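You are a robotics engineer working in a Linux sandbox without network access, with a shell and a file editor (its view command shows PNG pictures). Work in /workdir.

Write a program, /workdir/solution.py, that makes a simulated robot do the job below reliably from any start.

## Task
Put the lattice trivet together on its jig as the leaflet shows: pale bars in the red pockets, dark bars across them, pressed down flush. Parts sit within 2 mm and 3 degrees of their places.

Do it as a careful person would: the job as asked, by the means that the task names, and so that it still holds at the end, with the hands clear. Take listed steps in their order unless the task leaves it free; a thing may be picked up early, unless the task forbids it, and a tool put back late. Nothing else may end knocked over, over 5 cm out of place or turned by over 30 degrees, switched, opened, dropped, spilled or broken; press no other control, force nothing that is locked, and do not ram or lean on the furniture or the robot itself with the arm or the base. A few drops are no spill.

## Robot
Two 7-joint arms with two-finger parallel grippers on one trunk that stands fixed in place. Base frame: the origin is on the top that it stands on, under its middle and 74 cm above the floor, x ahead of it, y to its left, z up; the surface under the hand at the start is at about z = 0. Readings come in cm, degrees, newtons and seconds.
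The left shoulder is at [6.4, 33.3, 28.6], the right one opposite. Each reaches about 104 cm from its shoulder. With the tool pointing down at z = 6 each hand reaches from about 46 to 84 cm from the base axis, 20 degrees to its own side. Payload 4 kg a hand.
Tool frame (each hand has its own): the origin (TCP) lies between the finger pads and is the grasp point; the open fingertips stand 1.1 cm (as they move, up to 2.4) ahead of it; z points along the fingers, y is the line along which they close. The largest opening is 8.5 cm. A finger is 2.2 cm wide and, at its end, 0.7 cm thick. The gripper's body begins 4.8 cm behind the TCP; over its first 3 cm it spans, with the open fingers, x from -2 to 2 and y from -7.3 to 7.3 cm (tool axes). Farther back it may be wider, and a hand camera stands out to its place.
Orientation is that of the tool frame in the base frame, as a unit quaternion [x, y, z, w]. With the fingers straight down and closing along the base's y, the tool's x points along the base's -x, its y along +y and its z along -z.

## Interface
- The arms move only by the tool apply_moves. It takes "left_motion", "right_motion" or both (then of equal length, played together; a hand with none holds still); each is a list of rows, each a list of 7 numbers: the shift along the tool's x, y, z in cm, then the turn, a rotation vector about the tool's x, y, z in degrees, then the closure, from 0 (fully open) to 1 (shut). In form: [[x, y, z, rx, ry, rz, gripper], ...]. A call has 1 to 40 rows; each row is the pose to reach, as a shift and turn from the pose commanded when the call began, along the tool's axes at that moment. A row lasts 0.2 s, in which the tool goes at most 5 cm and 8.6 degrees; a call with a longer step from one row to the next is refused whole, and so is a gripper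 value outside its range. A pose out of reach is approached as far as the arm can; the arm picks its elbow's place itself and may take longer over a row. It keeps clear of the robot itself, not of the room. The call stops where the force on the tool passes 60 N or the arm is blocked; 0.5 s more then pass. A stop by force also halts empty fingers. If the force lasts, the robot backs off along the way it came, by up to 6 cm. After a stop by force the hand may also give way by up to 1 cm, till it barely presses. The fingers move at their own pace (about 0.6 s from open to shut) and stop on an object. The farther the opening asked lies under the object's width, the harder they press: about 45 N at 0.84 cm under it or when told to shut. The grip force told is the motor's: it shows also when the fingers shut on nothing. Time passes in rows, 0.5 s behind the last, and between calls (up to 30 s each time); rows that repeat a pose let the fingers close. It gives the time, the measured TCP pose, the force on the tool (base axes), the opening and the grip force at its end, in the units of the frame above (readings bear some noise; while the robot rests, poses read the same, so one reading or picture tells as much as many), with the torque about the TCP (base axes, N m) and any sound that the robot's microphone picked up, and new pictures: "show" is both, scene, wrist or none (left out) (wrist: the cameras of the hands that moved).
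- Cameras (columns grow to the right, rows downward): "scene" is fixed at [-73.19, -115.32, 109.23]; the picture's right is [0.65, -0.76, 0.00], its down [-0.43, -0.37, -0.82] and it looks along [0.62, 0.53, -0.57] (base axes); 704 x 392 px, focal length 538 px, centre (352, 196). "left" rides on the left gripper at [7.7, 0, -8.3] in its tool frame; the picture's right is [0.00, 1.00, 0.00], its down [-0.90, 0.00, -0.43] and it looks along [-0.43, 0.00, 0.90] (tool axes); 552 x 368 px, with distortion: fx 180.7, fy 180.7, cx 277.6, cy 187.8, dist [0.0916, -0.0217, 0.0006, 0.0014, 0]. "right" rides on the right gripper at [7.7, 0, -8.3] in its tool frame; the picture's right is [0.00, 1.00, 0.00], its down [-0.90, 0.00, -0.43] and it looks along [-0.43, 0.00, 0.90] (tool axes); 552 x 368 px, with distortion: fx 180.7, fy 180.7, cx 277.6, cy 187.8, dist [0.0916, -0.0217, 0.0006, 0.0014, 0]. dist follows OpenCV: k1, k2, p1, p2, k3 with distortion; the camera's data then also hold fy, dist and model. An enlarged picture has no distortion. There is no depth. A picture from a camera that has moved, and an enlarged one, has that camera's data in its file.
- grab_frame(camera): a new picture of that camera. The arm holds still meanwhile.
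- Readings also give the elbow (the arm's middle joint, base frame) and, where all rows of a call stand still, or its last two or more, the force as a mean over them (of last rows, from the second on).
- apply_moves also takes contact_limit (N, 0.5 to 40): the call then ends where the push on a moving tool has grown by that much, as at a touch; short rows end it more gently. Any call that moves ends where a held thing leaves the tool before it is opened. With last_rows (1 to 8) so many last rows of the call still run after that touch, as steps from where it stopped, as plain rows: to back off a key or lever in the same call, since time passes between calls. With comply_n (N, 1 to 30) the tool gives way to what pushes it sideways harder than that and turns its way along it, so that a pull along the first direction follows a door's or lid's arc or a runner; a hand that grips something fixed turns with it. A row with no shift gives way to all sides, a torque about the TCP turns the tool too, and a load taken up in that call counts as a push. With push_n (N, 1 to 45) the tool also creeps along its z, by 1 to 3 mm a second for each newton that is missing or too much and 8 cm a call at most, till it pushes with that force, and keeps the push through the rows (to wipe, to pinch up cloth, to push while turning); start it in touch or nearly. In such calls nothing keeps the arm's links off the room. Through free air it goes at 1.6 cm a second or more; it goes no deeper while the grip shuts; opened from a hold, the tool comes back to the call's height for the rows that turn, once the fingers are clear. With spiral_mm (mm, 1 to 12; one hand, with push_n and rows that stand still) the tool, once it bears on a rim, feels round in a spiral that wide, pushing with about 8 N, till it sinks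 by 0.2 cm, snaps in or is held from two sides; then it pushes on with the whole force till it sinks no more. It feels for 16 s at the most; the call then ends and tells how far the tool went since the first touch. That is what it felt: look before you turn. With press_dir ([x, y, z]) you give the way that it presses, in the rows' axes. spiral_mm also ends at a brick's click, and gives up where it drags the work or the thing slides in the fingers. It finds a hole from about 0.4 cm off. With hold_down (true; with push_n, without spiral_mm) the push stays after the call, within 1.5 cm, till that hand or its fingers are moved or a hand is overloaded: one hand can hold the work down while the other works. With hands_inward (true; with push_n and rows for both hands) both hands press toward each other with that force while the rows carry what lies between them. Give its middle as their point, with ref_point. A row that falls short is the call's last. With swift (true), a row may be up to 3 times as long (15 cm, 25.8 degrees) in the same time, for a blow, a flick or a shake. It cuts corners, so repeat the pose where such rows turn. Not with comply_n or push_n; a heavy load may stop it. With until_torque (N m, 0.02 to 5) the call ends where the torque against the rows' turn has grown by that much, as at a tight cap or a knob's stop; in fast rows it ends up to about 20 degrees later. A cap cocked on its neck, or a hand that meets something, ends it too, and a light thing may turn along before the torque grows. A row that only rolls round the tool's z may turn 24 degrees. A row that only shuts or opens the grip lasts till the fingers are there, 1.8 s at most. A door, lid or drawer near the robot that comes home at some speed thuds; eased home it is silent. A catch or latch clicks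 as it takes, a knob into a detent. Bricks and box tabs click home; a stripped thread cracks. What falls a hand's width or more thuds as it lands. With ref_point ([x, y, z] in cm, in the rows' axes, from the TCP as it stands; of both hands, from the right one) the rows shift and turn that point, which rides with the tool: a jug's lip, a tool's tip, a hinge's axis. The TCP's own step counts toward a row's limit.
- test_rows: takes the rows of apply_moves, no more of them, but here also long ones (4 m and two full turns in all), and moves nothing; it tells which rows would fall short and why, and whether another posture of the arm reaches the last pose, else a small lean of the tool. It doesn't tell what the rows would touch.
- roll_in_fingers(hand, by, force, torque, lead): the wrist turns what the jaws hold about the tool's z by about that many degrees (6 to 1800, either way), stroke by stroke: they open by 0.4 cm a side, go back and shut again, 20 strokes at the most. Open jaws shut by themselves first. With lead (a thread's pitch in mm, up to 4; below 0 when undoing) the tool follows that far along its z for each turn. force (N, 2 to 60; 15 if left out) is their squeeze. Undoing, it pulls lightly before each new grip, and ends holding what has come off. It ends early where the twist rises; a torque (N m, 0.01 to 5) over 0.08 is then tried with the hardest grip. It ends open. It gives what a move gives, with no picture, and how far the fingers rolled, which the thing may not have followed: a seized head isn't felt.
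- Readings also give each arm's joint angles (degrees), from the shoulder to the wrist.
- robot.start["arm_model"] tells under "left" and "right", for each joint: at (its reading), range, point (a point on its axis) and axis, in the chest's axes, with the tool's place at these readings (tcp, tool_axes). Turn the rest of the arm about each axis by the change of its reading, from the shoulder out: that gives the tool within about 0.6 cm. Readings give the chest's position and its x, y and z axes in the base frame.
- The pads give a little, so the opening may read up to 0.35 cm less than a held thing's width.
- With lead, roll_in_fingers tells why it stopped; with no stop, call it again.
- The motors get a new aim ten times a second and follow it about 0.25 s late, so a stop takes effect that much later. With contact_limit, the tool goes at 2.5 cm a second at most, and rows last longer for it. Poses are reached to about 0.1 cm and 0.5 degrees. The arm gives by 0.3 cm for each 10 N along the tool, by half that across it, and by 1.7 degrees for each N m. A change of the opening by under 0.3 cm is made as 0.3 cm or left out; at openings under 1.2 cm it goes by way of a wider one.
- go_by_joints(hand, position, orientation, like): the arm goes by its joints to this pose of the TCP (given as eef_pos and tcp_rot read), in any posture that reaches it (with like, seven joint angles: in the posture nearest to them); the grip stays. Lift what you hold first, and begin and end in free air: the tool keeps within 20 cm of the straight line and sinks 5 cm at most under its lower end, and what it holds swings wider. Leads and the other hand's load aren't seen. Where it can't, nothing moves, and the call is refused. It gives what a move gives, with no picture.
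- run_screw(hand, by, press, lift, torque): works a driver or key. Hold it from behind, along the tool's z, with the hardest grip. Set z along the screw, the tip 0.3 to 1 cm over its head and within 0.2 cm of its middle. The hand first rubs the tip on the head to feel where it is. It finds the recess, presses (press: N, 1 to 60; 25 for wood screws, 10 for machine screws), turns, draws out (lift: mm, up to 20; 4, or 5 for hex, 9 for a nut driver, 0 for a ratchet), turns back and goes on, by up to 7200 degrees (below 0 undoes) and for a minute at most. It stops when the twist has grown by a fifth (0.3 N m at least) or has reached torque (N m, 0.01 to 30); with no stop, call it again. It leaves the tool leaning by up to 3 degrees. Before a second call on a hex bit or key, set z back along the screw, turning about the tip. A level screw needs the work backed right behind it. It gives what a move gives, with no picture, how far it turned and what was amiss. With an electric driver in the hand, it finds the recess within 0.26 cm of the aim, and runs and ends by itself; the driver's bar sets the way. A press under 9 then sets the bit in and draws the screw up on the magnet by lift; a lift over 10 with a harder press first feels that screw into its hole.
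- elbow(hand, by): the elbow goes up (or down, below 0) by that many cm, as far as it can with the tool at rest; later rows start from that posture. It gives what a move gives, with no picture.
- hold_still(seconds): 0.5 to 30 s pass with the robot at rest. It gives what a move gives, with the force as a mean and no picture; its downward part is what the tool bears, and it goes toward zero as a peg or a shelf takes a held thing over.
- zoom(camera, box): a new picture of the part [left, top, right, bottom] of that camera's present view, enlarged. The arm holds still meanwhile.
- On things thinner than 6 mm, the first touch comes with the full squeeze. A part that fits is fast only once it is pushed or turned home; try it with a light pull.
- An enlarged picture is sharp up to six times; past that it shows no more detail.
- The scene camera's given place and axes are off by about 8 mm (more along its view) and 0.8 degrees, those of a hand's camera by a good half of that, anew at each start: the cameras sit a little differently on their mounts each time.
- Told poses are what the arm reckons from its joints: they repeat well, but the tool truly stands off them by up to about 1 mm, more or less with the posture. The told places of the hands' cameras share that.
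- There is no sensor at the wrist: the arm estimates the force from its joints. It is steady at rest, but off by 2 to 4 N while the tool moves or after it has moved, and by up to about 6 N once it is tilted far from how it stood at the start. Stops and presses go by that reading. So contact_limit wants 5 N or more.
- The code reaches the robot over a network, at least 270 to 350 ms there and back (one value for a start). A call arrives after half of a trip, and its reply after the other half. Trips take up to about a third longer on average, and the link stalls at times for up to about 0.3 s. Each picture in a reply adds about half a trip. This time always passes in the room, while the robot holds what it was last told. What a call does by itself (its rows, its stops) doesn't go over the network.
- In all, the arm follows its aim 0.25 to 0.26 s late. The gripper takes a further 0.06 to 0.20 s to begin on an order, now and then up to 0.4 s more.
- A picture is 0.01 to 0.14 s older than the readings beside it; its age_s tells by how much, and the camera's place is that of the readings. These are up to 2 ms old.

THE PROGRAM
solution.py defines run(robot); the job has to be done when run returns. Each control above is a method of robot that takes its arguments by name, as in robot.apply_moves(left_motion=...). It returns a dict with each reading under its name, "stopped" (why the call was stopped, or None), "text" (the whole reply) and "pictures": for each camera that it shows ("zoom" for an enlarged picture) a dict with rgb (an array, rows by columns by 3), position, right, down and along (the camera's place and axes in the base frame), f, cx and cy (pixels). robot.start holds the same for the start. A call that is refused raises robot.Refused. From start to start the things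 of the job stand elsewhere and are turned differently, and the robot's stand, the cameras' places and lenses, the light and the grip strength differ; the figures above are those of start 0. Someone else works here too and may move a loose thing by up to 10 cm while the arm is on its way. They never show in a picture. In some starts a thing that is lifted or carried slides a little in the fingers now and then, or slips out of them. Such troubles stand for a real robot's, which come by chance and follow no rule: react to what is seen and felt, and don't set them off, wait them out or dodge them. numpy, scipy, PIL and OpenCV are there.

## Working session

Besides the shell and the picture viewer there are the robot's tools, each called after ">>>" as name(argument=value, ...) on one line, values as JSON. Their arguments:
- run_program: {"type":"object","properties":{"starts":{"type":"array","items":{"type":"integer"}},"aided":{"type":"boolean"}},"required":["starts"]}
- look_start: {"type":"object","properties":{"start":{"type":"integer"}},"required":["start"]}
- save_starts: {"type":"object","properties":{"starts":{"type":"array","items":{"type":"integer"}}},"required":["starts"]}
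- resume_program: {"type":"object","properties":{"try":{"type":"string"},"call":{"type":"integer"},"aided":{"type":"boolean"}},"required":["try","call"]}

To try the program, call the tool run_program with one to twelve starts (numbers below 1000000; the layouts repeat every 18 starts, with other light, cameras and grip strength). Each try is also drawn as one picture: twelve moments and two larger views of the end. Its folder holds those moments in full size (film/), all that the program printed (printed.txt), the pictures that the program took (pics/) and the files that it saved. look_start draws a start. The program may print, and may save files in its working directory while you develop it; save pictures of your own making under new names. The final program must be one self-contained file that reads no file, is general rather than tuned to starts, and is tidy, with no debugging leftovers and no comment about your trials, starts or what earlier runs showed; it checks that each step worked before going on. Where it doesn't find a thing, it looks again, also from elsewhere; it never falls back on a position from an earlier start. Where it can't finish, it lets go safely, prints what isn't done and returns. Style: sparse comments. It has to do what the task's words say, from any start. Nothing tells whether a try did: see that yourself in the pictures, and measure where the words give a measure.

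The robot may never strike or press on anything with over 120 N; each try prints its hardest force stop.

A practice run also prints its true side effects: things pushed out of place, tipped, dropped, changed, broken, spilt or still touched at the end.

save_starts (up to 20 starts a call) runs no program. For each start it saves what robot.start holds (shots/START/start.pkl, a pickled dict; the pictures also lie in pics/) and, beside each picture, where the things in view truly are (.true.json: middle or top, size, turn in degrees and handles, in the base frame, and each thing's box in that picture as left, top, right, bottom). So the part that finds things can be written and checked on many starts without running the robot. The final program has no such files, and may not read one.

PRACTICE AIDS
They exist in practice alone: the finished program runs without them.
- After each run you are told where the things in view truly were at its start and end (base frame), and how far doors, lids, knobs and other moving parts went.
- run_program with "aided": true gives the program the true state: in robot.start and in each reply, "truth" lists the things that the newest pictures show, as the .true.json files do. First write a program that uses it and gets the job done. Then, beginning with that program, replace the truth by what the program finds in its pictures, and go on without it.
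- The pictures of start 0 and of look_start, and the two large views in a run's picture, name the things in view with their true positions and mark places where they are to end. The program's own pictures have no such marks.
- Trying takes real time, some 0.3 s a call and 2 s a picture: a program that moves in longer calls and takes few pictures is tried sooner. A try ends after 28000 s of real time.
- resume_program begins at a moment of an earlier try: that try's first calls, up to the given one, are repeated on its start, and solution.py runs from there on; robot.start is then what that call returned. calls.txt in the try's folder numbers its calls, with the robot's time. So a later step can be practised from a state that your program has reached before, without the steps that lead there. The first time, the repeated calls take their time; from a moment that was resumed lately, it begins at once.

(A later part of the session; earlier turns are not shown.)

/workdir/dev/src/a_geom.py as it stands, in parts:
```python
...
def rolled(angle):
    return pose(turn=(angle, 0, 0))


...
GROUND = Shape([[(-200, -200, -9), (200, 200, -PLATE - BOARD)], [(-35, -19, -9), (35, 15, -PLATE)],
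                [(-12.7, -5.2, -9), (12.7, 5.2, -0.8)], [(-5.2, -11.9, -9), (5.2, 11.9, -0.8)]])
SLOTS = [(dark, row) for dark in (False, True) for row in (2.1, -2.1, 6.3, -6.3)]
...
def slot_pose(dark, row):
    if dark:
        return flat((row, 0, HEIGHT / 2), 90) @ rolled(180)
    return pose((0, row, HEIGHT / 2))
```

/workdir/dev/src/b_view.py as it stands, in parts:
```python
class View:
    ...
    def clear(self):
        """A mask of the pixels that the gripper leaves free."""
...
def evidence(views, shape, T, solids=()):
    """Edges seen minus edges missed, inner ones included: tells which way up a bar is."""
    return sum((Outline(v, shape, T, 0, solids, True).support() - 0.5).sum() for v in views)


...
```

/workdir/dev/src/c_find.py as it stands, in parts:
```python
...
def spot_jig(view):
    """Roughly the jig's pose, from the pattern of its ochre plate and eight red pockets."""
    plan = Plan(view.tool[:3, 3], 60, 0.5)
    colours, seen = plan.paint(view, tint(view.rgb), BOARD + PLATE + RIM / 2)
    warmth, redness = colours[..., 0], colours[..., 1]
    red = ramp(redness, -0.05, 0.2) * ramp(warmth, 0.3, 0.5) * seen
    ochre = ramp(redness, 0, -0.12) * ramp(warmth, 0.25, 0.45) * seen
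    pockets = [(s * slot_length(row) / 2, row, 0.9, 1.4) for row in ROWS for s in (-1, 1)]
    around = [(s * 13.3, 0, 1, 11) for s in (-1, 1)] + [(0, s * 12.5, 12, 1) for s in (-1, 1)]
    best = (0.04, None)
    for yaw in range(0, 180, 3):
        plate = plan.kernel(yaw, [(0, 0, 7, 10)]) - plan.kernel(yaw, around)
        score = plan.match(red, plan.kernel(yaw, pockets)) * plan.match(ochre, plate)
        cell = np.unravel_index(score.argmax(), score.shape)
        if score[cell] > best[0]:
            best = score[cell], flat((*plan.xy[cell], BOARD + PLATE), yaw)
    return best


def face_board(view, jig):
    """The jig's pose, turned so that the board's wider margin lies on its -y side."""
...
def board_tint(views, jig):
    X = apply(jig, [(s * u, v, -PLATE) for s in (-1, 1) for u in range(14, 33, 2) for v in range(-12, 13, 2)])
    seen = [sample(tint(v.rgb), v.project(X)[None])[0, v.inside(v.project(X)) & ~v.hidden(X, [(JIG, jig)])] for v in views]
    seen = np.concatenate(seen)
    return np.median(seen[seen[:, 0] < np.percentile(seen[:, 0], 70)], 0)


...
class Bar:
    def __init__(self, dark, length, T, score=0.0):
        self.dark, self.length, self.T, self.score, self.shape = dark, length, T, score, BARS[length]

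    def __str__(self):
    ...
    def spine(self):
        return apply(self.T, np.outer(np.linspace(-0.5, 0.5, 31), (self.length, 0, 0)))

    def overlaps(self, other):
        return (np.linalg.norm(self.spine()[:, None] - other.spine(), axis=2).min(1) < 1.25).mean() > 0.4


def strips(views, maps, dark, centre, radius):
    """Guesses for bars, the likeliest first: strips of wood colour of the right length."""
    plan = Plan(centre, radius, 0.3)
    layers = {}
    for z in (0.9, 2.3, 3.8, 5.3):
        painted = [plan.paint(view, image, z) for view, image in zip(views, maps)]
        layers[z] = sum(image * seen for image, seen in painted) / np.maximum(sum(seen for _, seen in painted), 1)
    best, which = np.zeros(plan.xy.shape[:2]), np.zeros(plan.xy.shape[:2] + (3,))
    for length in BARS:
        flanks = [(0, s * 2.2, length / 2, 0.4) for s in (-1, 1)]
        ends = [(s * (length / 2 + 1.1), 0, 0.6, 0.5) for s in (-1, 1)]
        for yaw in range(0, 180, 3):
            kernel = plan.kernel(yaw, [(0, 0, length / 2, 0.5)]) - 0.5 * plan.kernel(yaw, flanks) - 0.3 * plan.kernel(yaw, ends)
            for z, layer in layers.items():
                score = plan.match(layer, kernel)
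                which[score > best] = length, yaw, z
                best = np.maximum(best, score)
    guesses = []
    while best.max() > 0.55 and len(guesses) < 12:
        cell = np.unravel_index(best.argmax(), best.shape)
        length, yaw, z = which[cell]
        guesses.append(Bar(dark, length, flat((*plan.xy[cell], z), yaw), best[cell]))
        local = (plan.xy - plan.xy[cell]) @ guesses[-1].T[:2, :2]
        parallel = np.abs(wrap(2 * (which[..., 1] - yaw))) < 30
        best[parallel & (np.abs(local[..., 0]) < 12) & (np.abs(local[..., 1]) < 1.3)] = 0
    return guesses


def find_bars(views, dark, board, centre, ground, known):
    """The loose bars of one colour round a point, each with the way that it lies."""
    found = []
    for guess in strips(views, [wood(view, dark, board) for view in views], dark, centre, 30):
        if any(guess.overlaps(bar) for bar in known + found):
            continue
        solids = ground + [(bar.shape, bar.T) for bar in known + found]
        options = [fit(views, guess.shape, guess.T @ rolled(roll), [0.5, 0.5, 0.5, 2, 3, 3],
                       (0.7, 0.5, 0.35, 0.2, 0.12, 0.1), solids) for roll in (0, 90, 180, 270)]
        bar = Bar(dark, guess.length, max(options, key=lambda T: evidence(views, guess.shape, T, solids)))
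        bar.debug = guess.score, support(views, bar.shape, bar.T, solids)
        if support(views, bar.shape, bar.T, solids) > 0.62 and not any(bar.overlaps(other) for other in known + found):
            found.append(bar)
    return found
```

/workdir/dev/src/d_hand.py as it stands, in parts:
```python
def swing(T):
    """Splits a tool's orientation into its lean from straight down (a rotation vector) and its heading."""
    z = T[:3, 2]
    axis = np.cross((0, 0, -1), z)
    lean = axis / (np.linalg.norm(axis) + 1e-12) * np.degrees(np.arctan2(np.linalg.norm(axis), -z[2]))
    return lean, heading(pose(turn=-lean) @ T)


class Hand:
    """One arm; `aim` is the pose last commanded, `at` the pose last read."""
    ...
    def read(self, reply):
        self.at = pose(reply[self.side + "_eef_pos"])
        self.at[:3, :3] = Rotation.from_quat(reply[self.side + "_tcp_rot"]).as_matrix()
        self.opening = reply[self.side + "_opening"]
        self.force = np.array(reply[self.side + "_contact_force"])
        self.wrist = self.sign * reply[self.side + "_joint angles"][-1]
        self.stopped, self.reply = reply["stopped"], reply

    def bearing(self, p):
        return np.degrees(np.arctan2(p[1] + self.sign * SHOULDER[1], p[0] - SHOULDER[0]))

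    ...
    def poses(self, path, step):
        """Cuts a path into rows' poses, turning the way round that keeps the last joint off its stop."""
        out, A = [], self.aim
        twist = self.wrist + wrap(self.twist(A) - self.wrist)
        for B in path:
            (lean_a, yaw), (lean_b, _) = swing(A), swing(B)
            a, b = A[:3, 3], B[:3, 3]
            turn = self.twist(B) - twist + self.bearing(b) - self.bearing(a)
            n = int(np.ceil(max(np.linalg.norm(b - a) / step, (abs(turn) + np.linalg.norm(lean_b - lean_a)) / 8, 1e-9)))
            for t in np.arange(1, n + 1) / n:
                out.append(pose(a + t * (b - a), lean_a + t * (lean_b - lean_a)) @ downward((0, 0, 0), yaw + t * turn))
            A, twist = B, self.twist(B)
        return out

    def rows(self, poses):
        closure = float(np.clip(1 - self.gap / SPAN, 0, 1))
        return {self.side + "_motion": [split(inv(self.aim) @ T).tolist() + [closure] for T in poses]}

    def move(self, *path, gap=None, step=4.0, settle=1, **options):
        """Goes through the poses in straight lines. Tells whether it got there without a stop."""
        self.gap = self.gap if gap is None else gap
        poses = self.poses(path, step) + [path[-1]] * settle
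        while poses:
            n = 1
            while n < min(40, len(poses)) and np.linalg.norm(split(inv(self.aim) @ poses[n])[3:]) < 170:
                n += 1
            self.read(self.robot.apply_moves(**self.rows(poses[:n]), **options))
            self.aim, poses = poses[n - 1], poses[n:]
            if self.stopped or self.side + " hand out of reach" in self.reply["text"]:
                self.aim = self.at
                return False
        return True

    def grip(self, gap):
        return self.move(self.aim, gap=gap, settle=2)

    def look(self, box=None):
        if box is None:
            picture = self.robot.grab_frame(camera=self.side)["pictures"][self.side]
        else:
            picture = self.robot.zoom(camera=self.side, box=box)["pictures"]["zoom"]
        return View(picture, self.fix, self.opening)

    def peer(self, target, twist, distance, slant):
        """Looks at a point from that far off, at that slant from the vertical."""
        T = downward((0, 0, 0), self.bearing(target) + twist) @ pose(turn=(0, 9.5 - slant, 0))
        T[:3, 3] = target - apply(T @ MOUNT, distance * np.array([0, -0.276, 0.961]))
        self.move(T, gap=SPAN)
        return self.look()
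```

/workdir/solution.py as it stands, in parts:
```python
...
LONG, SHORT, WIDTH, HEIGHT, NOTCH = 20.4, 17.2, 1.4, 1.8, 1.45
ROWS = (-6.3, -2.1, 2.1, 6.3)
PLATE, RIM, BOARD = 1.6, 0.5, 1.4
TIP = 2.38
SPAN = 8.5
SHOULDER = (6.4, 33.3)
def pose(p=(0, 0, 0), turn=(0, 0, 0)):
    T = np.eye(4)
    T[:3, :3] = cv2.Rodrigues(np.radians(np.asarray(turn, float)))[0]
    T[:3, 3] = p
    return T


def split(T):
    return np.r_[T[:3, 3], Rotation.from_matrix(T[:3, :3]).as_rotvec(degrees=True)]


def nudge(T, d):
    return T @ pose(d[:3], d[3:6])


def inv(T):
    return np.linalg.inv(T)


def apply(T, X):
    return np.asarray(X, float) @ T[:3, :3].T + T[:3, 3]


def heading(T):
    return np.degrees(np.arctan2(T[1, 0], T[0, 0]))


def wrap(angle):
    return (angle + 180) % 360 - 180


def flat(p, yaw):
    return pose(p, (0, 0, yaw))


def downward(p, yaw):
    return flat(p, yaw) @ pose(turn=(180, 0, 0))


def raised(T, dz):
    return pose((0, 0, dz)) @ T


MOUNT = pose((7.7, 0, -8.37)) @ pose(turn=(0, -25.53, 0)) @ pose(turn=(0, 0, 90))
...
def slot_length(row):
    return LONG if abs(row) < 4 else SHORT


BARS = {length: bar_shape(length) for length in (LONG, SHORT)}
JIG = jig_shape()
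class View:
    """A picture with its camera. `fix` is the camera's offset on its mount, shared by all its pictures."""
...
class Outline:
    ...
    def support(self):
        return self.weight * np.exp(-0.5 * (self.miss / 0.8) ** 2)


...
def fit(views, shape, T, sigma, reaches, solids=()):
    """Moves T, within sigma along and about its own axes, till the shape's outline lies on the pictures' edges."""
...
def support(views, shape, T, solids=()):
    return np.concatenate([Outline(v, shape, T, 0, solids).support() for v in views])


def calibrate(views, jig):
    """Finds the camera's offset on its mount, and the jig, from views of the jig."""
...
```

```bash
cd /workdir; python3 - <<'EOF'
s=open('dev/src/c_find.py').read()
s=s.replace('''def find_bars(''','''def upright(T):
    """A bar's frame turned about its length so that z is the face that looks up most, and its size across and up."""
    roll = max((0, 90, 180, 270), key=lambda angle: (T @ rolled(angle))[2, 2])
    return (T @ rolled(roll), *((HEIGHT, WIDTH) if roll % 180 else (WIDTH, HEIGHT)))


def levelled(T):
    """Lays a bar that is nearly flat on the table, the board or the plate exactly so."""
    U, _, tall = upright(T)
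    for floor in (0, BOARD, BOARD + PLATE):
        if abs(U[2, 0]) < 0.02 and abs(U[2, 1]) < 0.15 and abs(U[2, 3] - tall / 2 - floor) < 0.3:
            return flat((*U[:2, 3], floor + tall / 2), heading(U)) @ inv(U) @ T
    return T


def find_bars(''')
s=s.replace('''        bar.debug = guess.score, support(views, bar.shape, bar.T, solids)
''','')
s=s.replace('''            found.append(bar)
''','''            found.append(Bar(dark, bar.length, levelled(bar.T)))
''')
s=s.replace('''    def __init__(self, dark, length, T, score=0.0):
        self.dark, self.length, self.T, self.score, self.shape = dark, length, T, score, BARS[length]
''','''    def __init__(self, dark, length, T):
        self.dark, self.length, self.T, self.shape = dark, length, T, BARS[length]
''')
s=s.replace("flat((*plan.xy[cell], z), yaw), best[cell]))","flat((*plan.xy[cell], z), yaw)))")
s=s.replace("    return best\n\n\ndef face","    return best[1]\n\n\ndef face")
open('dev/src/c_find.py','w').write(s)

s=open('dev/src/d_hand.py').read()
s=s.replace('''        self.wrist = self.sign * reply[self.side + "_joint angles"][-1]
''','''        self.joints = reply[self.side + "_joint angles"]
''')
s=s.replace('''        twist = self.wrist + wrap(self.twist(A) - self.wrist)
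''','''        wrist = self.sign * self.joints[6]
        twist = wrist + wrap(self.twist(A) - wrist)
''')
a=s.index('    def rows(')
s=s[:a]+'''    def rows(self, poses):
        rows, last = [], np.zeros(3)
        for T in poses:
            row = split(inv(self.aim) @ T)
            other = row[3:] * (1 - 360 / max(np.linalg.norm(row[3:]), 1e-6))
            last = min((row[3:], other), key=lambda turn: np.linalg.norm(turn - last))
            rows.append([*row[:3].tolist(), *last.tolist(), float(np.clip(1 - self.gap / SPAN, 0, 1))])
        return {self.side + "_motion": rows}

    def reaches(self, *path):
        poses = self.poses(path, 4.0)
        poses = poses[::-1][::len(poses) // 40 + 1][::-1]
        return "fall short" not in self.robot.test_rows(**self.rows(poses))["text"]

    def move(self, *path, gap=None, step=4.0, settle=1, **options):
        """Goes through the poses in straight lines. Tells whether it got there without a stop."""
        self.gap = self.gap if gap is None else gap
        poses = self.poses(path, step) + [path[-1]] * settle
        while poses:
            n = 1
            while n < min(40, len(poses)) and np.linalg.norm(split(inv(self.aim) @ poses[n])[3:]) < 170:
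                n += 1
            self.read(self.robot.apply_moves(**self.rows(poses[:n]), **options))
            self.aim, poses = poses[n - 1], poses[n:]
            if self.stopped or self.side + " hand out of reach" in self.reply["text"]:
                self.aim = self.at
                return False
        return True

    def travel(self, T, height, gap=None):
        """Rises to that height, if lower, and goes to T; tries once more with the elbow raised."""
        for _ in range(2):
            if self.move(raised(self.aim, max(0, height - self.aim[2, 3])), T, gap=gap):
                return True
            self.raise_elbow()
        return False

    def raise_elbow(self):
        try:
            self.read(self.robot.elbow(hand=self.side, by=30))
        except self.robot.Refused:
            return
        self.aim = self.at

    def wound_up(self):
        return abs(self.joints[2]) > 75 or abs(self.sign * self.joints[0] - self.bearing(self.at[:3, 3])) > 75

    def unwind(self, T):
        """Goes to T in the plain posture, elbow up. Only for free air."""
        like = [self.sign * self.bearing(T[:3, 3]), 10, 0, 80, 0, 90, self.sign * self.twist(T)]
        try:
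            self.read(self.robot.go_by_joints(hand=self.side, position=T[:3, 3].tolist(), like=[float(q) for q in like],
                                              orientation=Rotation.from_matrix(T[:3, :3]).as_quat().tolist()))
        except self.robot.Refused:
            return
        self.aim = self.at

    def grip(self, gap):
        return self.move(self.aim, gap=gap, settle=2)

    def look(self):
        return View(self.robot.grab_frame(camera=self.side)["pictures"][self.side], self.fix, self.opening)

    def peer(self, target, yaw, distance, slant):
        """Looks at a point from that side and distance, at that slant from the vertical."""
        T = downward((0, 0, 0), yaw) @ pose(turn=(0, 9.5 - slant, 0))
        T[:3, 3] = target - apply(T @ MOUNT, distance * np.array([0, -0.276, 0.961]))
        self.travel(T, 12, SPAN)
        return self.look()
'''
open('dev/src/d_hand.py','w').write(s)
EOF
cat > dev/src/e_job.py <<'EOF'


POSTS = np.array([(0, 0), SHOULDER, (SHOULDER[0], -SHOULDER[1])])
PARK, LOOKOUT = downward((32, 56, 42), 100), downward((36, -12, 40), 0)
CARRY = BOARD + PLATE + HEIGHT + 1.5 + HEIGHT / 2
HOVER = 0.25


class Setback(Exception):
    """A step went wrong in a way that a fresh look may mend."""


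def grasp(T, flip, offset, lean, depth):
    """The tool's pose for taking a bar that far off its middle, leaning along it, the tips that far down its sides."""
    U, _, tall = upright(T)
    lift = 1.1 * abs(np.sin(np.radians(lean)))
    return U @ flip @ pose((offset, 0, tall / 2 - 0.7)) @ rolled(180) @ pose(turn=(0, lean, 0)) \
        @ pose((0, 0, depth - 0.7 - lift - TIP))


def fingers(tool, inner, outer):
    """Points in the room that the fingertips take up, between two openings."""
    y = np.linspace(inner / 2, outer / 2 + 0.7, 4)
    return apply(tool, np.stack(np.meshgrid(np.linspace(-1.1, 1.1, 5), np.r_[y, -y], TIP - np.arange(4) * 0.8), -1).reshape(-1, 3))


class Job:
    def __init__(self, robot):
        self.robot, self.left, self.right = robot, Hand(robot, "left"), Hand(robot, "right")
        self.jig = self.board = None
        self.loose, self.placed = [], {}
        self.held = self.hold = self.origin = None

    # Looking

    def ground(self):
        return [(GROUND, self.jig), (JIG, self.jig)]

    def solids(self, but=None):
        return self.ground() + [(bar.shape, bar.T) for bar in self.loose + list(self.placed.values()) if bar is not but]

    def find_jig(self):
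        right = self.right
        for x, y in ((0, 0), (0, 25), (4, -30), (14, 0), (-8, 8)):
            right.travel(pose((x, y, 0)) @ LOOKOUT, 0, SPAN)
            views = [right.look()]
            jig = spot_jig(views[0])
            if jig is None:
                continue
            for twist, distance, slant in ((85, 22, 20), (30, 22, 34), (-25, 21, 15), (-85, 24, 30)):
                views.append(right.peer(jig[:3, 3], right.bearing(jig[:3, 3]) + twist, distance, slant))
            score, jig = calibrate(views, jig)
            log("jig", score, split(jig), right.fix)
            if score > 0.75:
                self.jig = face_board(views[0], jig)
                self.board = board_tint(views, self.jig)
                return views
        return None

    def look_round(self, centre, distance=30, slant=24):
        target = np.array([*centre[:2], 2.5])
        for post in POSTS[1:]:
            away = target[:2] - post
            target[:2] = post + away * max(1, 23 / np.linalg.norm(away))
        yaws = sorted((-45, 0, 45), key=lambda yaw: yaw * swing(self.right.aim)[1], reverse=True)
        return [self.right.peer(target, yaw, distance, slant) for yaw in yaws]

    def note_bars(self, views, centre):
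        """Replaces what is known of the loose bars round a point by what these views show."""
        stale = [bar for bar in self.loose if np.linalg.norm(bar.T[:2, 3] - centre[:2]) > 16]
        self.loose = []
        for dark in (False, True):
            self.loose += find_bars(views, dark, self.board, centre, self.ground(), list(self.placed.values()) + self.loose)
        self.loose += [bar for bar in stale if not any(bar.overlaps(other) for other in self.loose)]
        log("bars", [(str(b), split(b.T).round(1).tolist()) for b in self.loose])

    def survey(self, centre):
        self.note_bars(self.look_round(centre), centre)

    def find_bar(self, slot):
        """A loose bar for the slot; one that lies on the jig or on top of others comes first."""
        stations = [(0, 0), (24, 0), (-24, 0), (12, 18), (-12, 18), (38, 0), (-38, 0), (20, -12), (-20, -12)]
        while True:
            fitting = [bar for bar in self.loose if (bar.dark, bar.length) == (slot[0], slot_length(slot[1]))]
            if fitting:
                return min(fitting, key=lambda bar: np.linalg.norm(bar.T[:2, 3] - self.jig[:2, 3]) - 10 * bar.T[2, 3])
            if not stations:
                return None
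            self.survey(apply(self.jig, (*stations.pop(0), 0)))

    def inspect(self):
        """Measures the placed bars, and gives for each slot how high its ends stand. Strays count as loose again."""
        views = self.look_round(self.jig[:3, 3], 23, 30)
        self.jig = fit(views, JIG, self.jig, [0.2, 0.2, 0.05, 0.05, 0.05, 0.5], (0.4, 0.2, 0.1), self.solids()[2:])
        proud = {}
        for slot, bar in self.placed.items():
            bar.T = self.jig @ slot_pose(*slot)
        for slot, bar in list(self.placed.items()):
            home, solids = bar.T, self.solids(bar)
            options = [fit(views, bar.shape, raised(home, dz) @ pose(turn=(0, pitch, 0)), [0.1, 0.1, 0.2, 1, 1, 0.5],
                           (0.3, 0.2, 0.1, 0.1), solids) for dz, pitch in ((0, 0), (0.25, 1.5), (0.25, -1.5), (0.6, 0))]
            bar.T = max(options, key=lambda T: evidence(views, bar.shape, T, solids))
            ends = apply(inv(self.jig), bar.spine()[[0, -1]] - Bar(bar.dark, bar.length, home).spine()[[0, -1]] + self.jig[:3, 3])
            log("inspect", slot, ends.round(2).tolist(), support(views, bar.shape, bar.T, solids))
            if support(views, bar.shape, bar.T, solids) < 0.5 or np.abs(ends[:, :2]).max() > 0.2 or \
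                    (not bar.dark and ends[:, 2].max() > 0.25):
                del self.placed[slot]
            else:
                proud[slot] = ends[:, 2]
        return proud, views

    # Planning

    def effort(self, tool):
        """A cost for a tool pose: near the arm's own shoulder, near a stop of the wrist, the camera near a post."""
        span = np.linalg.norm(apply(tool, (0, 0, -31)) - (6, -33, 28.6))
        eye = apply(tool, MOUNT[:3, 3])
        twist = abs(self.right.twist(tool))
        return 8 * max(0, 26 - span) + max(0, twist - 90) / 25 + 20 * (twist > 160) \
            + 0.5 * np.maximum(0, 15 - np.linalg.norm(POSTS - eye[:2], axis=1)).sum() \
            + max(0, -16 - apply(inv(self.jig), eye)[1])

    def free(self, points, margin, but=None):
        return not any(shape.holds(T, points, margin).any() for shape, T in self.solids(but))

    def seat(self, slot, hold, yaw):
        """The cost and the bar's pose for seating it with this hold, from a tool heading; None if the hold won't do."""
        options = []
        for flip in FLIPS:
            T = self.jig @ slot_pose(*slot) @ flip
            tool = T @ inv(hold)
            depth = T[2, 3] + HEIGHT / 2 - apply(tool, (0, 0, TIP))[2]
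            if tool[2, 2] < -0.9 and depth > 0.6 and self.free(fingers(tool, WIDTH + 0.4, 2.4), 0.03):
                options.append((self.effort(tool) + abs(wrap(swing(tool)[1] - yaw)) / 200, T))
        return min(options, key=lambda option: option[0], default=None)

    def holds(self):
        return [(abs(offset) / 3 + abs(lean) / 4, flip, offset, lean)
                for flip in FLIPS for offset in (0, 4.2, -4.2) for lean in (0, 7, -7, 14, -14)]

    def plan_grasp(self, bar, slot):
        """The best way to take the bar, as arguments of grasp(), and the opening to come with."""
        _, across, tall = upright(bar.T)
        options = []
        for cost, *how in self.holds():
            for extra, depth, play in ((0, tall - 0.4, 2), (1, tall - 0.4, 1.1), (3, 0.85, 2), (4, 0.85, 1.1), (9, 0.3, 2)):
                tool = grasp(bar.T, *how, depth)
                if self.free(fingers(tool, across + 0.5, across + play), 0.2 if depth > 0.5 else 0.05, bar):
                    seat = self.seat(slot, inv(tool) @ bar.T, swing(tool)[1])
                    options.append((cost + extra + self.effort(tool) + (seat[0] if seat else 15), (*how, depth), across + play))
                    break
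        for _, how, gap in sorted(options, key=lambda option: option[0])[:12]:
            tool = grasp(bar.T, *how)
            self.right.gap = gap
            if self.right.reaches(*self.way_to(raised(tool, 7)), tool):
                log("plan", str(bar), split(bar.T), how[1:], gap, "twist", self.right.twist(tool))
                return how, gap
        raise Setback("no way to take the " + str(bar))

    def way_to(self, tool):
        """A path for the empty hand that does its turning over the jig."""
        here = self.right.aim
        path = [raised(here, max(0, 12 - here[2, 3]))]
        if abs(wrap(swing(tool)[1] - swing(here)[1])) > 30:
            hub = (self.jig[:3, 3] + tool[:3, 3]) / 2
            path.append(downward((max(hub[0], 28), hub[1], 15), swing(tool)[1]))
        return path + [tool]

    # Handling

    def pick(self, bar, slot):
        right = self.right
        how, gap = self.plan_grasp(bar, slot)
        if not right.move(*self.way_to(raised(grasp(bar.T, *how), 7)), gap=gap):
            raise Setback("the way to the bar is barred")
        for height in (how[3] + 0.7, 0):
            view = right.look()
            T = fit([view], bar.shape, bar.T, [0.3, 0.3, 0.005, 0.01, 0.01, 2], (0.6, 0.4, 0.2, 0.1), self.solids(bar))
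            log("  sight", split(inv(bar.T) @ T), support([view], bar.shape, T, self.solids(bar)))
            if support([view], bar.shape, T, self.solids(bar)) < 0.6:
                raise Setback(f"the {bar} is no longer where it was")
            bar.T = T
            tool = right.aim @ inv(view.tool) @ grasp(T, *how)
            if height:
                arrived = right.move(raised(tool, height))
            else:
                arrived = right.move(raised(tool, how[3] + 0.5), tool, step=0.4, contact_limit=8)
            if not arrived and np.linalg.norm(right.at[:3, 3] - tool[:3, 3]) > 0.25:
                raise Setback("the fingers met something")
        right.grip(0)
        if not WIDTH - 0.4 < right.opening < HEIGHT + 0.4:
            raise Setback("the fingers shut on no bar")
        self.loose.remove(bar)
        self.held, self.hold, self.origin = bar, inv(grasp(bar.T, *how)) @ bar.T, bar.T
        self.carry(raised(right.aim, max(1.5, CARRY - bar.T[2, 3])), step=2)
        self.measure(right.look(), True)

    def carry(self, *path, **options):
        arrived = self.right.move(*path, **options)
        self.check_grip()
        if not arrived:
            raise Setback("the bar can't be carried there")

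    def check_grip(self):
        if self.right.opening < WIDTH - 0.45 or "left" in (self.right.stopped or "").replace("left hand", ""):
            bar, self.held = self.held, None
            raise Setback(f"the {bar} slipped from the fingers")

    def measure(self, view, any_roll=False):
        """The held bar's pose in this view. `hold` follows it only where the bar has moved in the fingers."""
        shape, guess = self.held.shape, view.tool @ self.hold
        T = fit([view], shape, guess, [0.2, 0.1, 0.06, 0.5, 0.3, 0.5], (0.3, 0.15, 0.1, 0.06))
        best = evidence([view], shape, T) + 6
        starts = [guess @ rolled(roll) for roll in (90, 180, 270) if any_roll]
        if support([view], shape, T) < 0.8:
            pivot = apply(view.tool, (0, 0, TIP - 0.7))
            starts += [pose(pivot + guess[:3, 0] * shift + view.tool[:3, 2] * sink, view.tool[:3, 1] * pitch) @ pose(-pivot) @ guess
                       for shift in (0, 0.7, -0.7, 1.5, -1.5) for sink in (0, 0.5) for pitch in (0, 5, -5, 11, -11)]
        for start in starts:
            other = fit([view], shape, start, [0.5, 0.2, 0.3, 1, 3, 0.7], (0.5, 0.3, 0.15, 0.1, 0.06))
            if evidence([view], shape, other) > best:
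                best, T, self.hold = evidence([view], shape, other), other, inv(view.tool) @ other
                log("  moved in the fingers", split(inv(guess) @ T), best)
        log("  hold", split(inv(guess) @ T), support([view], shape, T), best - 6)
        if support([view], shape, T) < 0.55:
            raise Setback("the bar isn't seen in the fingers")
        return T

    def regrip(self, slot):
        """The left hand takes the bar by its end and turns it, and the right takes it anew."""
        left, right, bar = self.left, self.right, self.held
        U = inv(rolled(180)) @ upright(rolled(180) @ self.hold)[0]
        slope = pose((33, -2, 22), (45, 0, 0)) @ flat((0, 0, 0), 90)
        middle = slope @ pose((-bar.length / 2, 0, 0))
        tools = [middle @ flip @ inv(U) for flip in FLIPS]
        tool = min(tools, key=lambda T: self.effort(T) + 10 * (apply(inv(slope), T[:3, 3])[0] > -7))
        self.carry(*self.way_out(downward((*tool[:2, 3], 15), swing(tool)[1])), tool)
        seen = self.measure(right.look())
        end = upright(inv(slope) @ seen)[0]
        end = slope @ min((end @ flip for flip in FLIPS), key=lambda T: -T[0, 0]) @ pose((bar.length / 2, 0, 0))
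        pinch = end @ pose((TIP - 1.8, 0, 0)) @ pose(turn=(0, -90, 0)) @ flat((0, 0, 0), -90)
        options = []
        for roll in (0, 90, 180, 270):
            turned = end @ rolled(roll) @ inv(end)
            for cost, flip, offset, lean in self.holds():
                again = middle @ grasp(inv(middle) @ turned @ seen, flip, offset, lean, HEIGHT - 0.4)
                seat = self.seat(slot, inv(again) @ turned @ seen, swing(again)[1])
                if seat and again[:3, 0] @ tool[:3, 0] > 0 and apply(inv(end), again[:3, 3])[0] < -5.5:
                    options.append((cost + seat[0], turned, again))
        if not options:
            raise Setback("no new hold fits the jig")
        _, turned, again = min(options, key=lambda option: option[0])
        back = pose((0, 0, -9))
        if not (left.move(pinch @ back, gap=4) and left.move(pinch, step=1, contact_limit=10)):
            raise Setback("the left hand can't get at the bar")
        left.grip(0)
        if left.opening < WIDTH - 0.45:
            raise Setback("the left hand missed the bar")
        right.grip(4.5)
        self.held = None
        left.move(turned @ pinch)
        right.move(again, step=1)
        right.grip(0)
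        self.held, self.hold = bar, inv(again) @ turned @ seen
        self.check_grip()
        self.stow_left()
        self.measure(right.look(), True)
        self.carry(downward((*right.aim[:2, 3], 15), swing(right.aim)[1]))

    def stow_left(self):
        left = self.left
        if np.linalg.norm(left.aim[:3, 3] - PARK[:3, 3]) > 5:
            left.grip(4)
            left.move(left.aim @ pose((0, 0, -9)))
            left.travel(PARK, 0)

    def way_out(self, tool):
        """A path for the held bar that turns only where it swings clear of the posts."""
        here = self.right.aim
        for t in np.linspace(0, 1, 21):
            step = (tool[:3, 3] - here[:3, 3]) * t
            middle = (here @ self.hold)[:3, 3] + step
            if np.linalg.norm(POSTS - middle[:2], axis=1).min() > LONG / 2 + 7 and apply(inv(self.jig), middle)[1] > -9:
                break
        return [pose(step) @ here, tool]

    def align(self, slot, flip, shift):
        """Brings the bar just over its place, by what the camera sees of both. Gives the tool's pose for seating it."""
        right, bar = self.right, self.held
        rim = HEIGHT if bar.dark else RIM
        for height in (rim + 1.5, rim + HOVER, rim + HOVER, rim + HOVER):
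            view = right.look()
            seen = self.measure(view)
            if self.seat(slot, self.hold, 0) is None:
                raise Setback("the bar has slid in the fingers")
            solids = self.solids()[2:] + [(bar.shape, seen)]
            jig = fit([view], JIG, self.jig, [0.08, 0.08, 0.04, 0.1, 0.1, 0.2], (0.25, 0.15, 0.1, 0.05), solids)
            if support([view], JIG, jig, solids) < 0.5:
                raise Setback("the jig isn't where it was")
            home = jig @ nudge(slot_pose(*slot), shift) @ flip
            miss = split(inv(raised(home, rim + HOVER)) @ seen)
            log("  hover", miss, "jig", split(inv(self.jig) @ jig), support([view], JIG, jig, solids))
            if abs(miss[2]) < 0.15 and max(abs(miss[0]), abs(miss[1]) + 0.17 * abs(miss[5])) < 0.03:
                break
            self.carry(right.aim @ inv(view.tool) @ raised(home, rim + HOVER) @ inv(seen) @ view.tool, step=1, settle=2)
            miss[2] = 0
        return raised(right.aim, -rim - HOVER - miss[2] * home[2, 2])

    def place(self, slot):
        right, bar = self.right, self.held
        _, home = self.seat(slot, self.hold, swing(right.aim)[1])
        flip = inv(self.jig @ slot_pose(*slot)) @ home
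        tool = raised(home, CARRY - home[2, 3]) @ inv(self.hold)
        self.carry(*self.way_out(tool), settle=2)
        for x, y in ((0, 0), (0, 0), (0, 0.05), (0, -0.05), (0.05, 0), (-0.05, 0)):
            seat = self.align(slot, flip, (x, y, 0, 0, 0, 0))
            right.move(raised(seat, -0.3), step=0.15, contact_limit=8)
            self.check_grip()
            short = right.at[2, 3] - seat[2, 3]
            log("  down", short, right.force, split(inv(seat) @ right.at))
            if bar.dark and short < 0.7:
                right.move(raised(seat, -0.8), step=0.15, contact_limit=15)
                short = right.at[2, 3] - seat[2, 3]
                log("  pressed", short, right.force)
            if short < 0.12:
                right.move(raised(seat, short))
                right.grip(2.4)
                self.held, self.placed[slot] = None, Bar(bar.dark, bar.length, home)
                right.move(raised(right.aim, 7), step=2)
                return
            self.carry(raised(seat, (HEIGHT if bar.dark else RIM) + HOVER + 0.3), step=0.5, settle=2)
        raise Setback(f"the {bar} won't go in")

    def press(self, slot, ends):
        """Presses a dark bar down at its outer crossings with the shut fingertips, the higher end first."""
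        right, bar = self.right, self.placed[slot]
        for _, x in sorted(zip(-ends, (ROWS[0], ROWS[-1]))):
            top = apply(self.jig @ slot_pose(*slot), (x, 0, -HEIGHT / 2))
            tool = min((downward(top + (0, 0, TIP), heading(bar.T) + turn) for turn in (0, 180)), key=self.effort)
            if right.travel(raised(tool, 2), 10, 0):
                right.move(raised(tool, -1), step=0.2, contact_limit=25)
                log("  press", right.at[2, 3] - tool[2, 3], right.force)
                right.move(raised(tool, 3))

    def let_go(self):
        """Lays a held bar back where it was taken, and gets both hands clear."""
        left, right = self.left, self.right
        if self.held:
            self.stow_left()
            home = min((self.origin @ rolled(roll) @ flip @ inv(self.hold) for roll in (0, 90, 180, 270) for flip in FLIPS),
                       key=lambda T: 100 * T[2, 2] + self.effort(T))
            rise = max(1.5, CARRY - self.origin[2, 3])
            right.move(raised(right.aim, max(0, home[2, 3] + rise - right.aim[2, 3])), step=1)
            right.move(downward(right.aim[:3, 3], swing(home)[1]), raised(home, rise))
            right.move(raised(right.aim, -rise - 0.6), step=0.4, contact_limit=8)
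            self.held = None
        right.grip(max(right.opening + 1, 2.4))
        right.move(raised(right.aim, max(0, 12 - right.aim[2, 3])), step=2)
        self.stow_left()

    # The job

    def straighten(self):
        right = self.right
        if abs(right.joints[2]) > 40:
            right.raise_elbow()
        if right.wound_up():
            right.move(raised(right.aim, max(0, 36 - right.aim[2, 3])))
            right.unwind(LOOKOUT)
        log("posture", right.joints)

    def prepare(self):
        for hand, goal in ((self.left, PARK), (self.right, LOOKOUT)):
            hand.move(pose((-6, 0, 5)) @ hand.aim)
            hand.travel(goal, 0)
            if hand.wound_up():
                hand.unwind(goal)
        views = self.find_jig()
        if views is None:
            return False
        ends = [apply(self.jig, (u, 0, 0)) for u in (-24, 24)]
        rounds = [self.look_round(centre) for centre in ends]
        _, self.jig = calibrate(views + rounds[0] + rounds[1], self.jig)
        log("jig", _, split(self.jig), self.right.fix)
        for centre, seen in zip(ends, rounds):
            self.note_bars(seen, centre)
        return True

    def review(self):
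        """Checks the lattice, and presses down the dark bars that stand proud. Tells whether all is home."""
        for _ in range(3):
            count = len(self.placed)
            proud, views = self.inspect()
            if len(self.placed) < count:
                self.note_bars(views, self.jig[:3, 3])
                return False
            proud = {slot: ends for slot, ends in proud.items() if slot[0] and ends.max() > 0.12}
            if not proud:
                return True
            for slot, ends in proud.items():
                self.press(slot, ends)
        return False

    def build(self):
        """Gives what is left undone."""
        if not self.prepare():
            return "the jig wasn't found"
        setbacks = 0
        while setbacks < 14:
            slot = next((slot for slot in SLOTS if slot not in self.placed), None)
            if slot is None:
                return "the dark bars aren't all flush"
            self.straighten()
            bar = self.find_bar(slot)
            if bar is None:
                return f"no {Bar(slot[0], slot_length(slot[1]), None)} was found; {len(self.placed)} of 8 bars are in"
            try:
                self.pick(bar, slot)
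                if self.seat(slot, self.hold, 0) is None:
                    self.regrip(slot)
                self.place(slot)
            except Setback as setback:
                print("Setback:", setback)
                setbacks += 1
                self.let_go()
                self.straighten()
                spot = self.right.aim[:3, 3]
                if bar in self.loose:
                    self.loose.remove(bar)
                    spot = bar.T[:3, 3]
                elif self.placed:
                    self.review()
                self.survey(spot)
                continue
            if len(self.placed) in (4, 8):
                if self.review() and len(self.placed) == 8:
                    return None
                setbacks += len(self.placed) % 4 > 0
        return f"only {len(self.placed)} of 8 bars are in"


def run(robot):
    job = Job(robot)
    undone = job.build()
    job.right.travel(raised(job.right.aim, 6), 15)
    print("Not done: " + undone if undone else "The trivet is put together.")
EOF
cat > dev/log.py <<'EOF'


np.set_printoptions(suppress=True, precision=2, linewidth=200)
_LOG = []
def log(*a):
    _LOG.append(" ".join(f"{x:.2f}" if isinstance(x, float) else str(x) for x in a))
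    open("log.txt", "w").write("\n".join(_LOG) + "\n")
_read = Hand.read
def _logged(self, reply):
    _read(self, reply)
    odd = [l for l in reply["text"].split("\n") if not l.startswith(("left_", "right_", "chest", "right joint", "left joint", "clock"))]
    if odd and "force on the tool changed" not in " ".join(odd): log("    !", self.side, reply["clock"], odd, self.joints)
Hand.read = _logged
_print = print
def print(*a):
    log("PRINT", *a); _print(*a)
EOF
cat > dev/build.sh <<'EOF'
#!/bin/bash
cd /workdir/dev; cat src/[a-e]*.py log.py "$@" > ../solution.py
EOF
dev/build.sh; python3 -c "import solution"; python3 -m pyflakes solution.py 2>&1 | head
```

```text
python3.13: No module named pyflakes
```

>>> run_program(starts=[17])

```text
start 17: the program ran to its end; ended at 1650 s after 997 calls; force stops 0; side effects: none; picture: runs/011_start17/film.png
truly, at the start (base frame, cm): short maple bar middle [14.6, 10.4, 2.3], turned -45.0 degrees; long maple bar middle [11.0, 6.7, 2.3], turned -45.0 degrees; long maple bar middle [20.2, 24.0, 2.3], turned 166.0 degrees; short maple bar middle [18.3, 14.1, 2.3], turned -45.0 degrees; short walnut bar middle [49.3, -19.6, 2.3], turned 45.0 degrees; long walnut bar middle [45.6, -15.9, 2.3], turned 45.0 degrees; long walnut bar middle [56.6, -26.9, 2.3], turned 45.0 degrees; short walnut bar middle [53.0, -23.3, 2.3], turned 45.0 degrees; trivet leaflet middle [63.4, 20.8, 13.3], turned -59.0 degrees; trivet jig middle [35.4, -2.8, 2.5], turned -45.0 degrees; trivet board middle [36.8, -1.4, 1.1], turned -45.0 degrees
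truly, at the end (base frame, cm): short maple bar middle [39.9, 1.6, 3.9], turned -45.0 degrees; long maple bar middle [33.9, -4.4, 3.9], turned -45.0 degrees; long maple bar middle [36.9, -1.4, 3.9], turned 135.0 degrees; short maple bar middle [31.0, -7.3, 3.9], turned -45.0 degrees; short walnut bar middle [49.3, -19.6, 2.3], turned 45.0 degrees; long walnut bar middle [33.7, -1.1, 4.4], turned 45.0 degrees; long walnut bar middle [56.1, -27.4, 2.3], turned 45.0 degrees; short walnut bar middle [53.0, -23.2, 2.3], turned 45.0 degrees; folded orange t-shirt middle [26.3, 51.8, 3.1], turned 136.0 degrees; folded orange t-shirt middle [25.1, 51.6, 1.0], turned 134.0 degrees; toy mallet middle [44.0, 58.3, 1.7], turned 135.0 degrees; trivet jig middle [35.4, -2.8, 2.5], turned -45.0 degrees; trivet board middle [36.8, -1.4, 1.1], turned -45.0 degrees
Setback: the long dark bar won't go in
Setback: the long dark bar won't go in
Setback: the long dark bar won't go in
Setback: the long dark bar won't go in
Setback: the long dark bar won't go in
Setback: the long dark bar won't go in
Setback: the long dark bar won't go in
Setback: the long dark bar won't go in
Setback: the long dark bar slipped from the fingers
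Setback: the bar has slid in the fingers
Setback: the bar has slid in the fingers
Setback: no new hold fits the jig
Setback: no new hold fits the jig
Setback: no new hold fits the jig
Not done: only 4 of 8 bars are in
```

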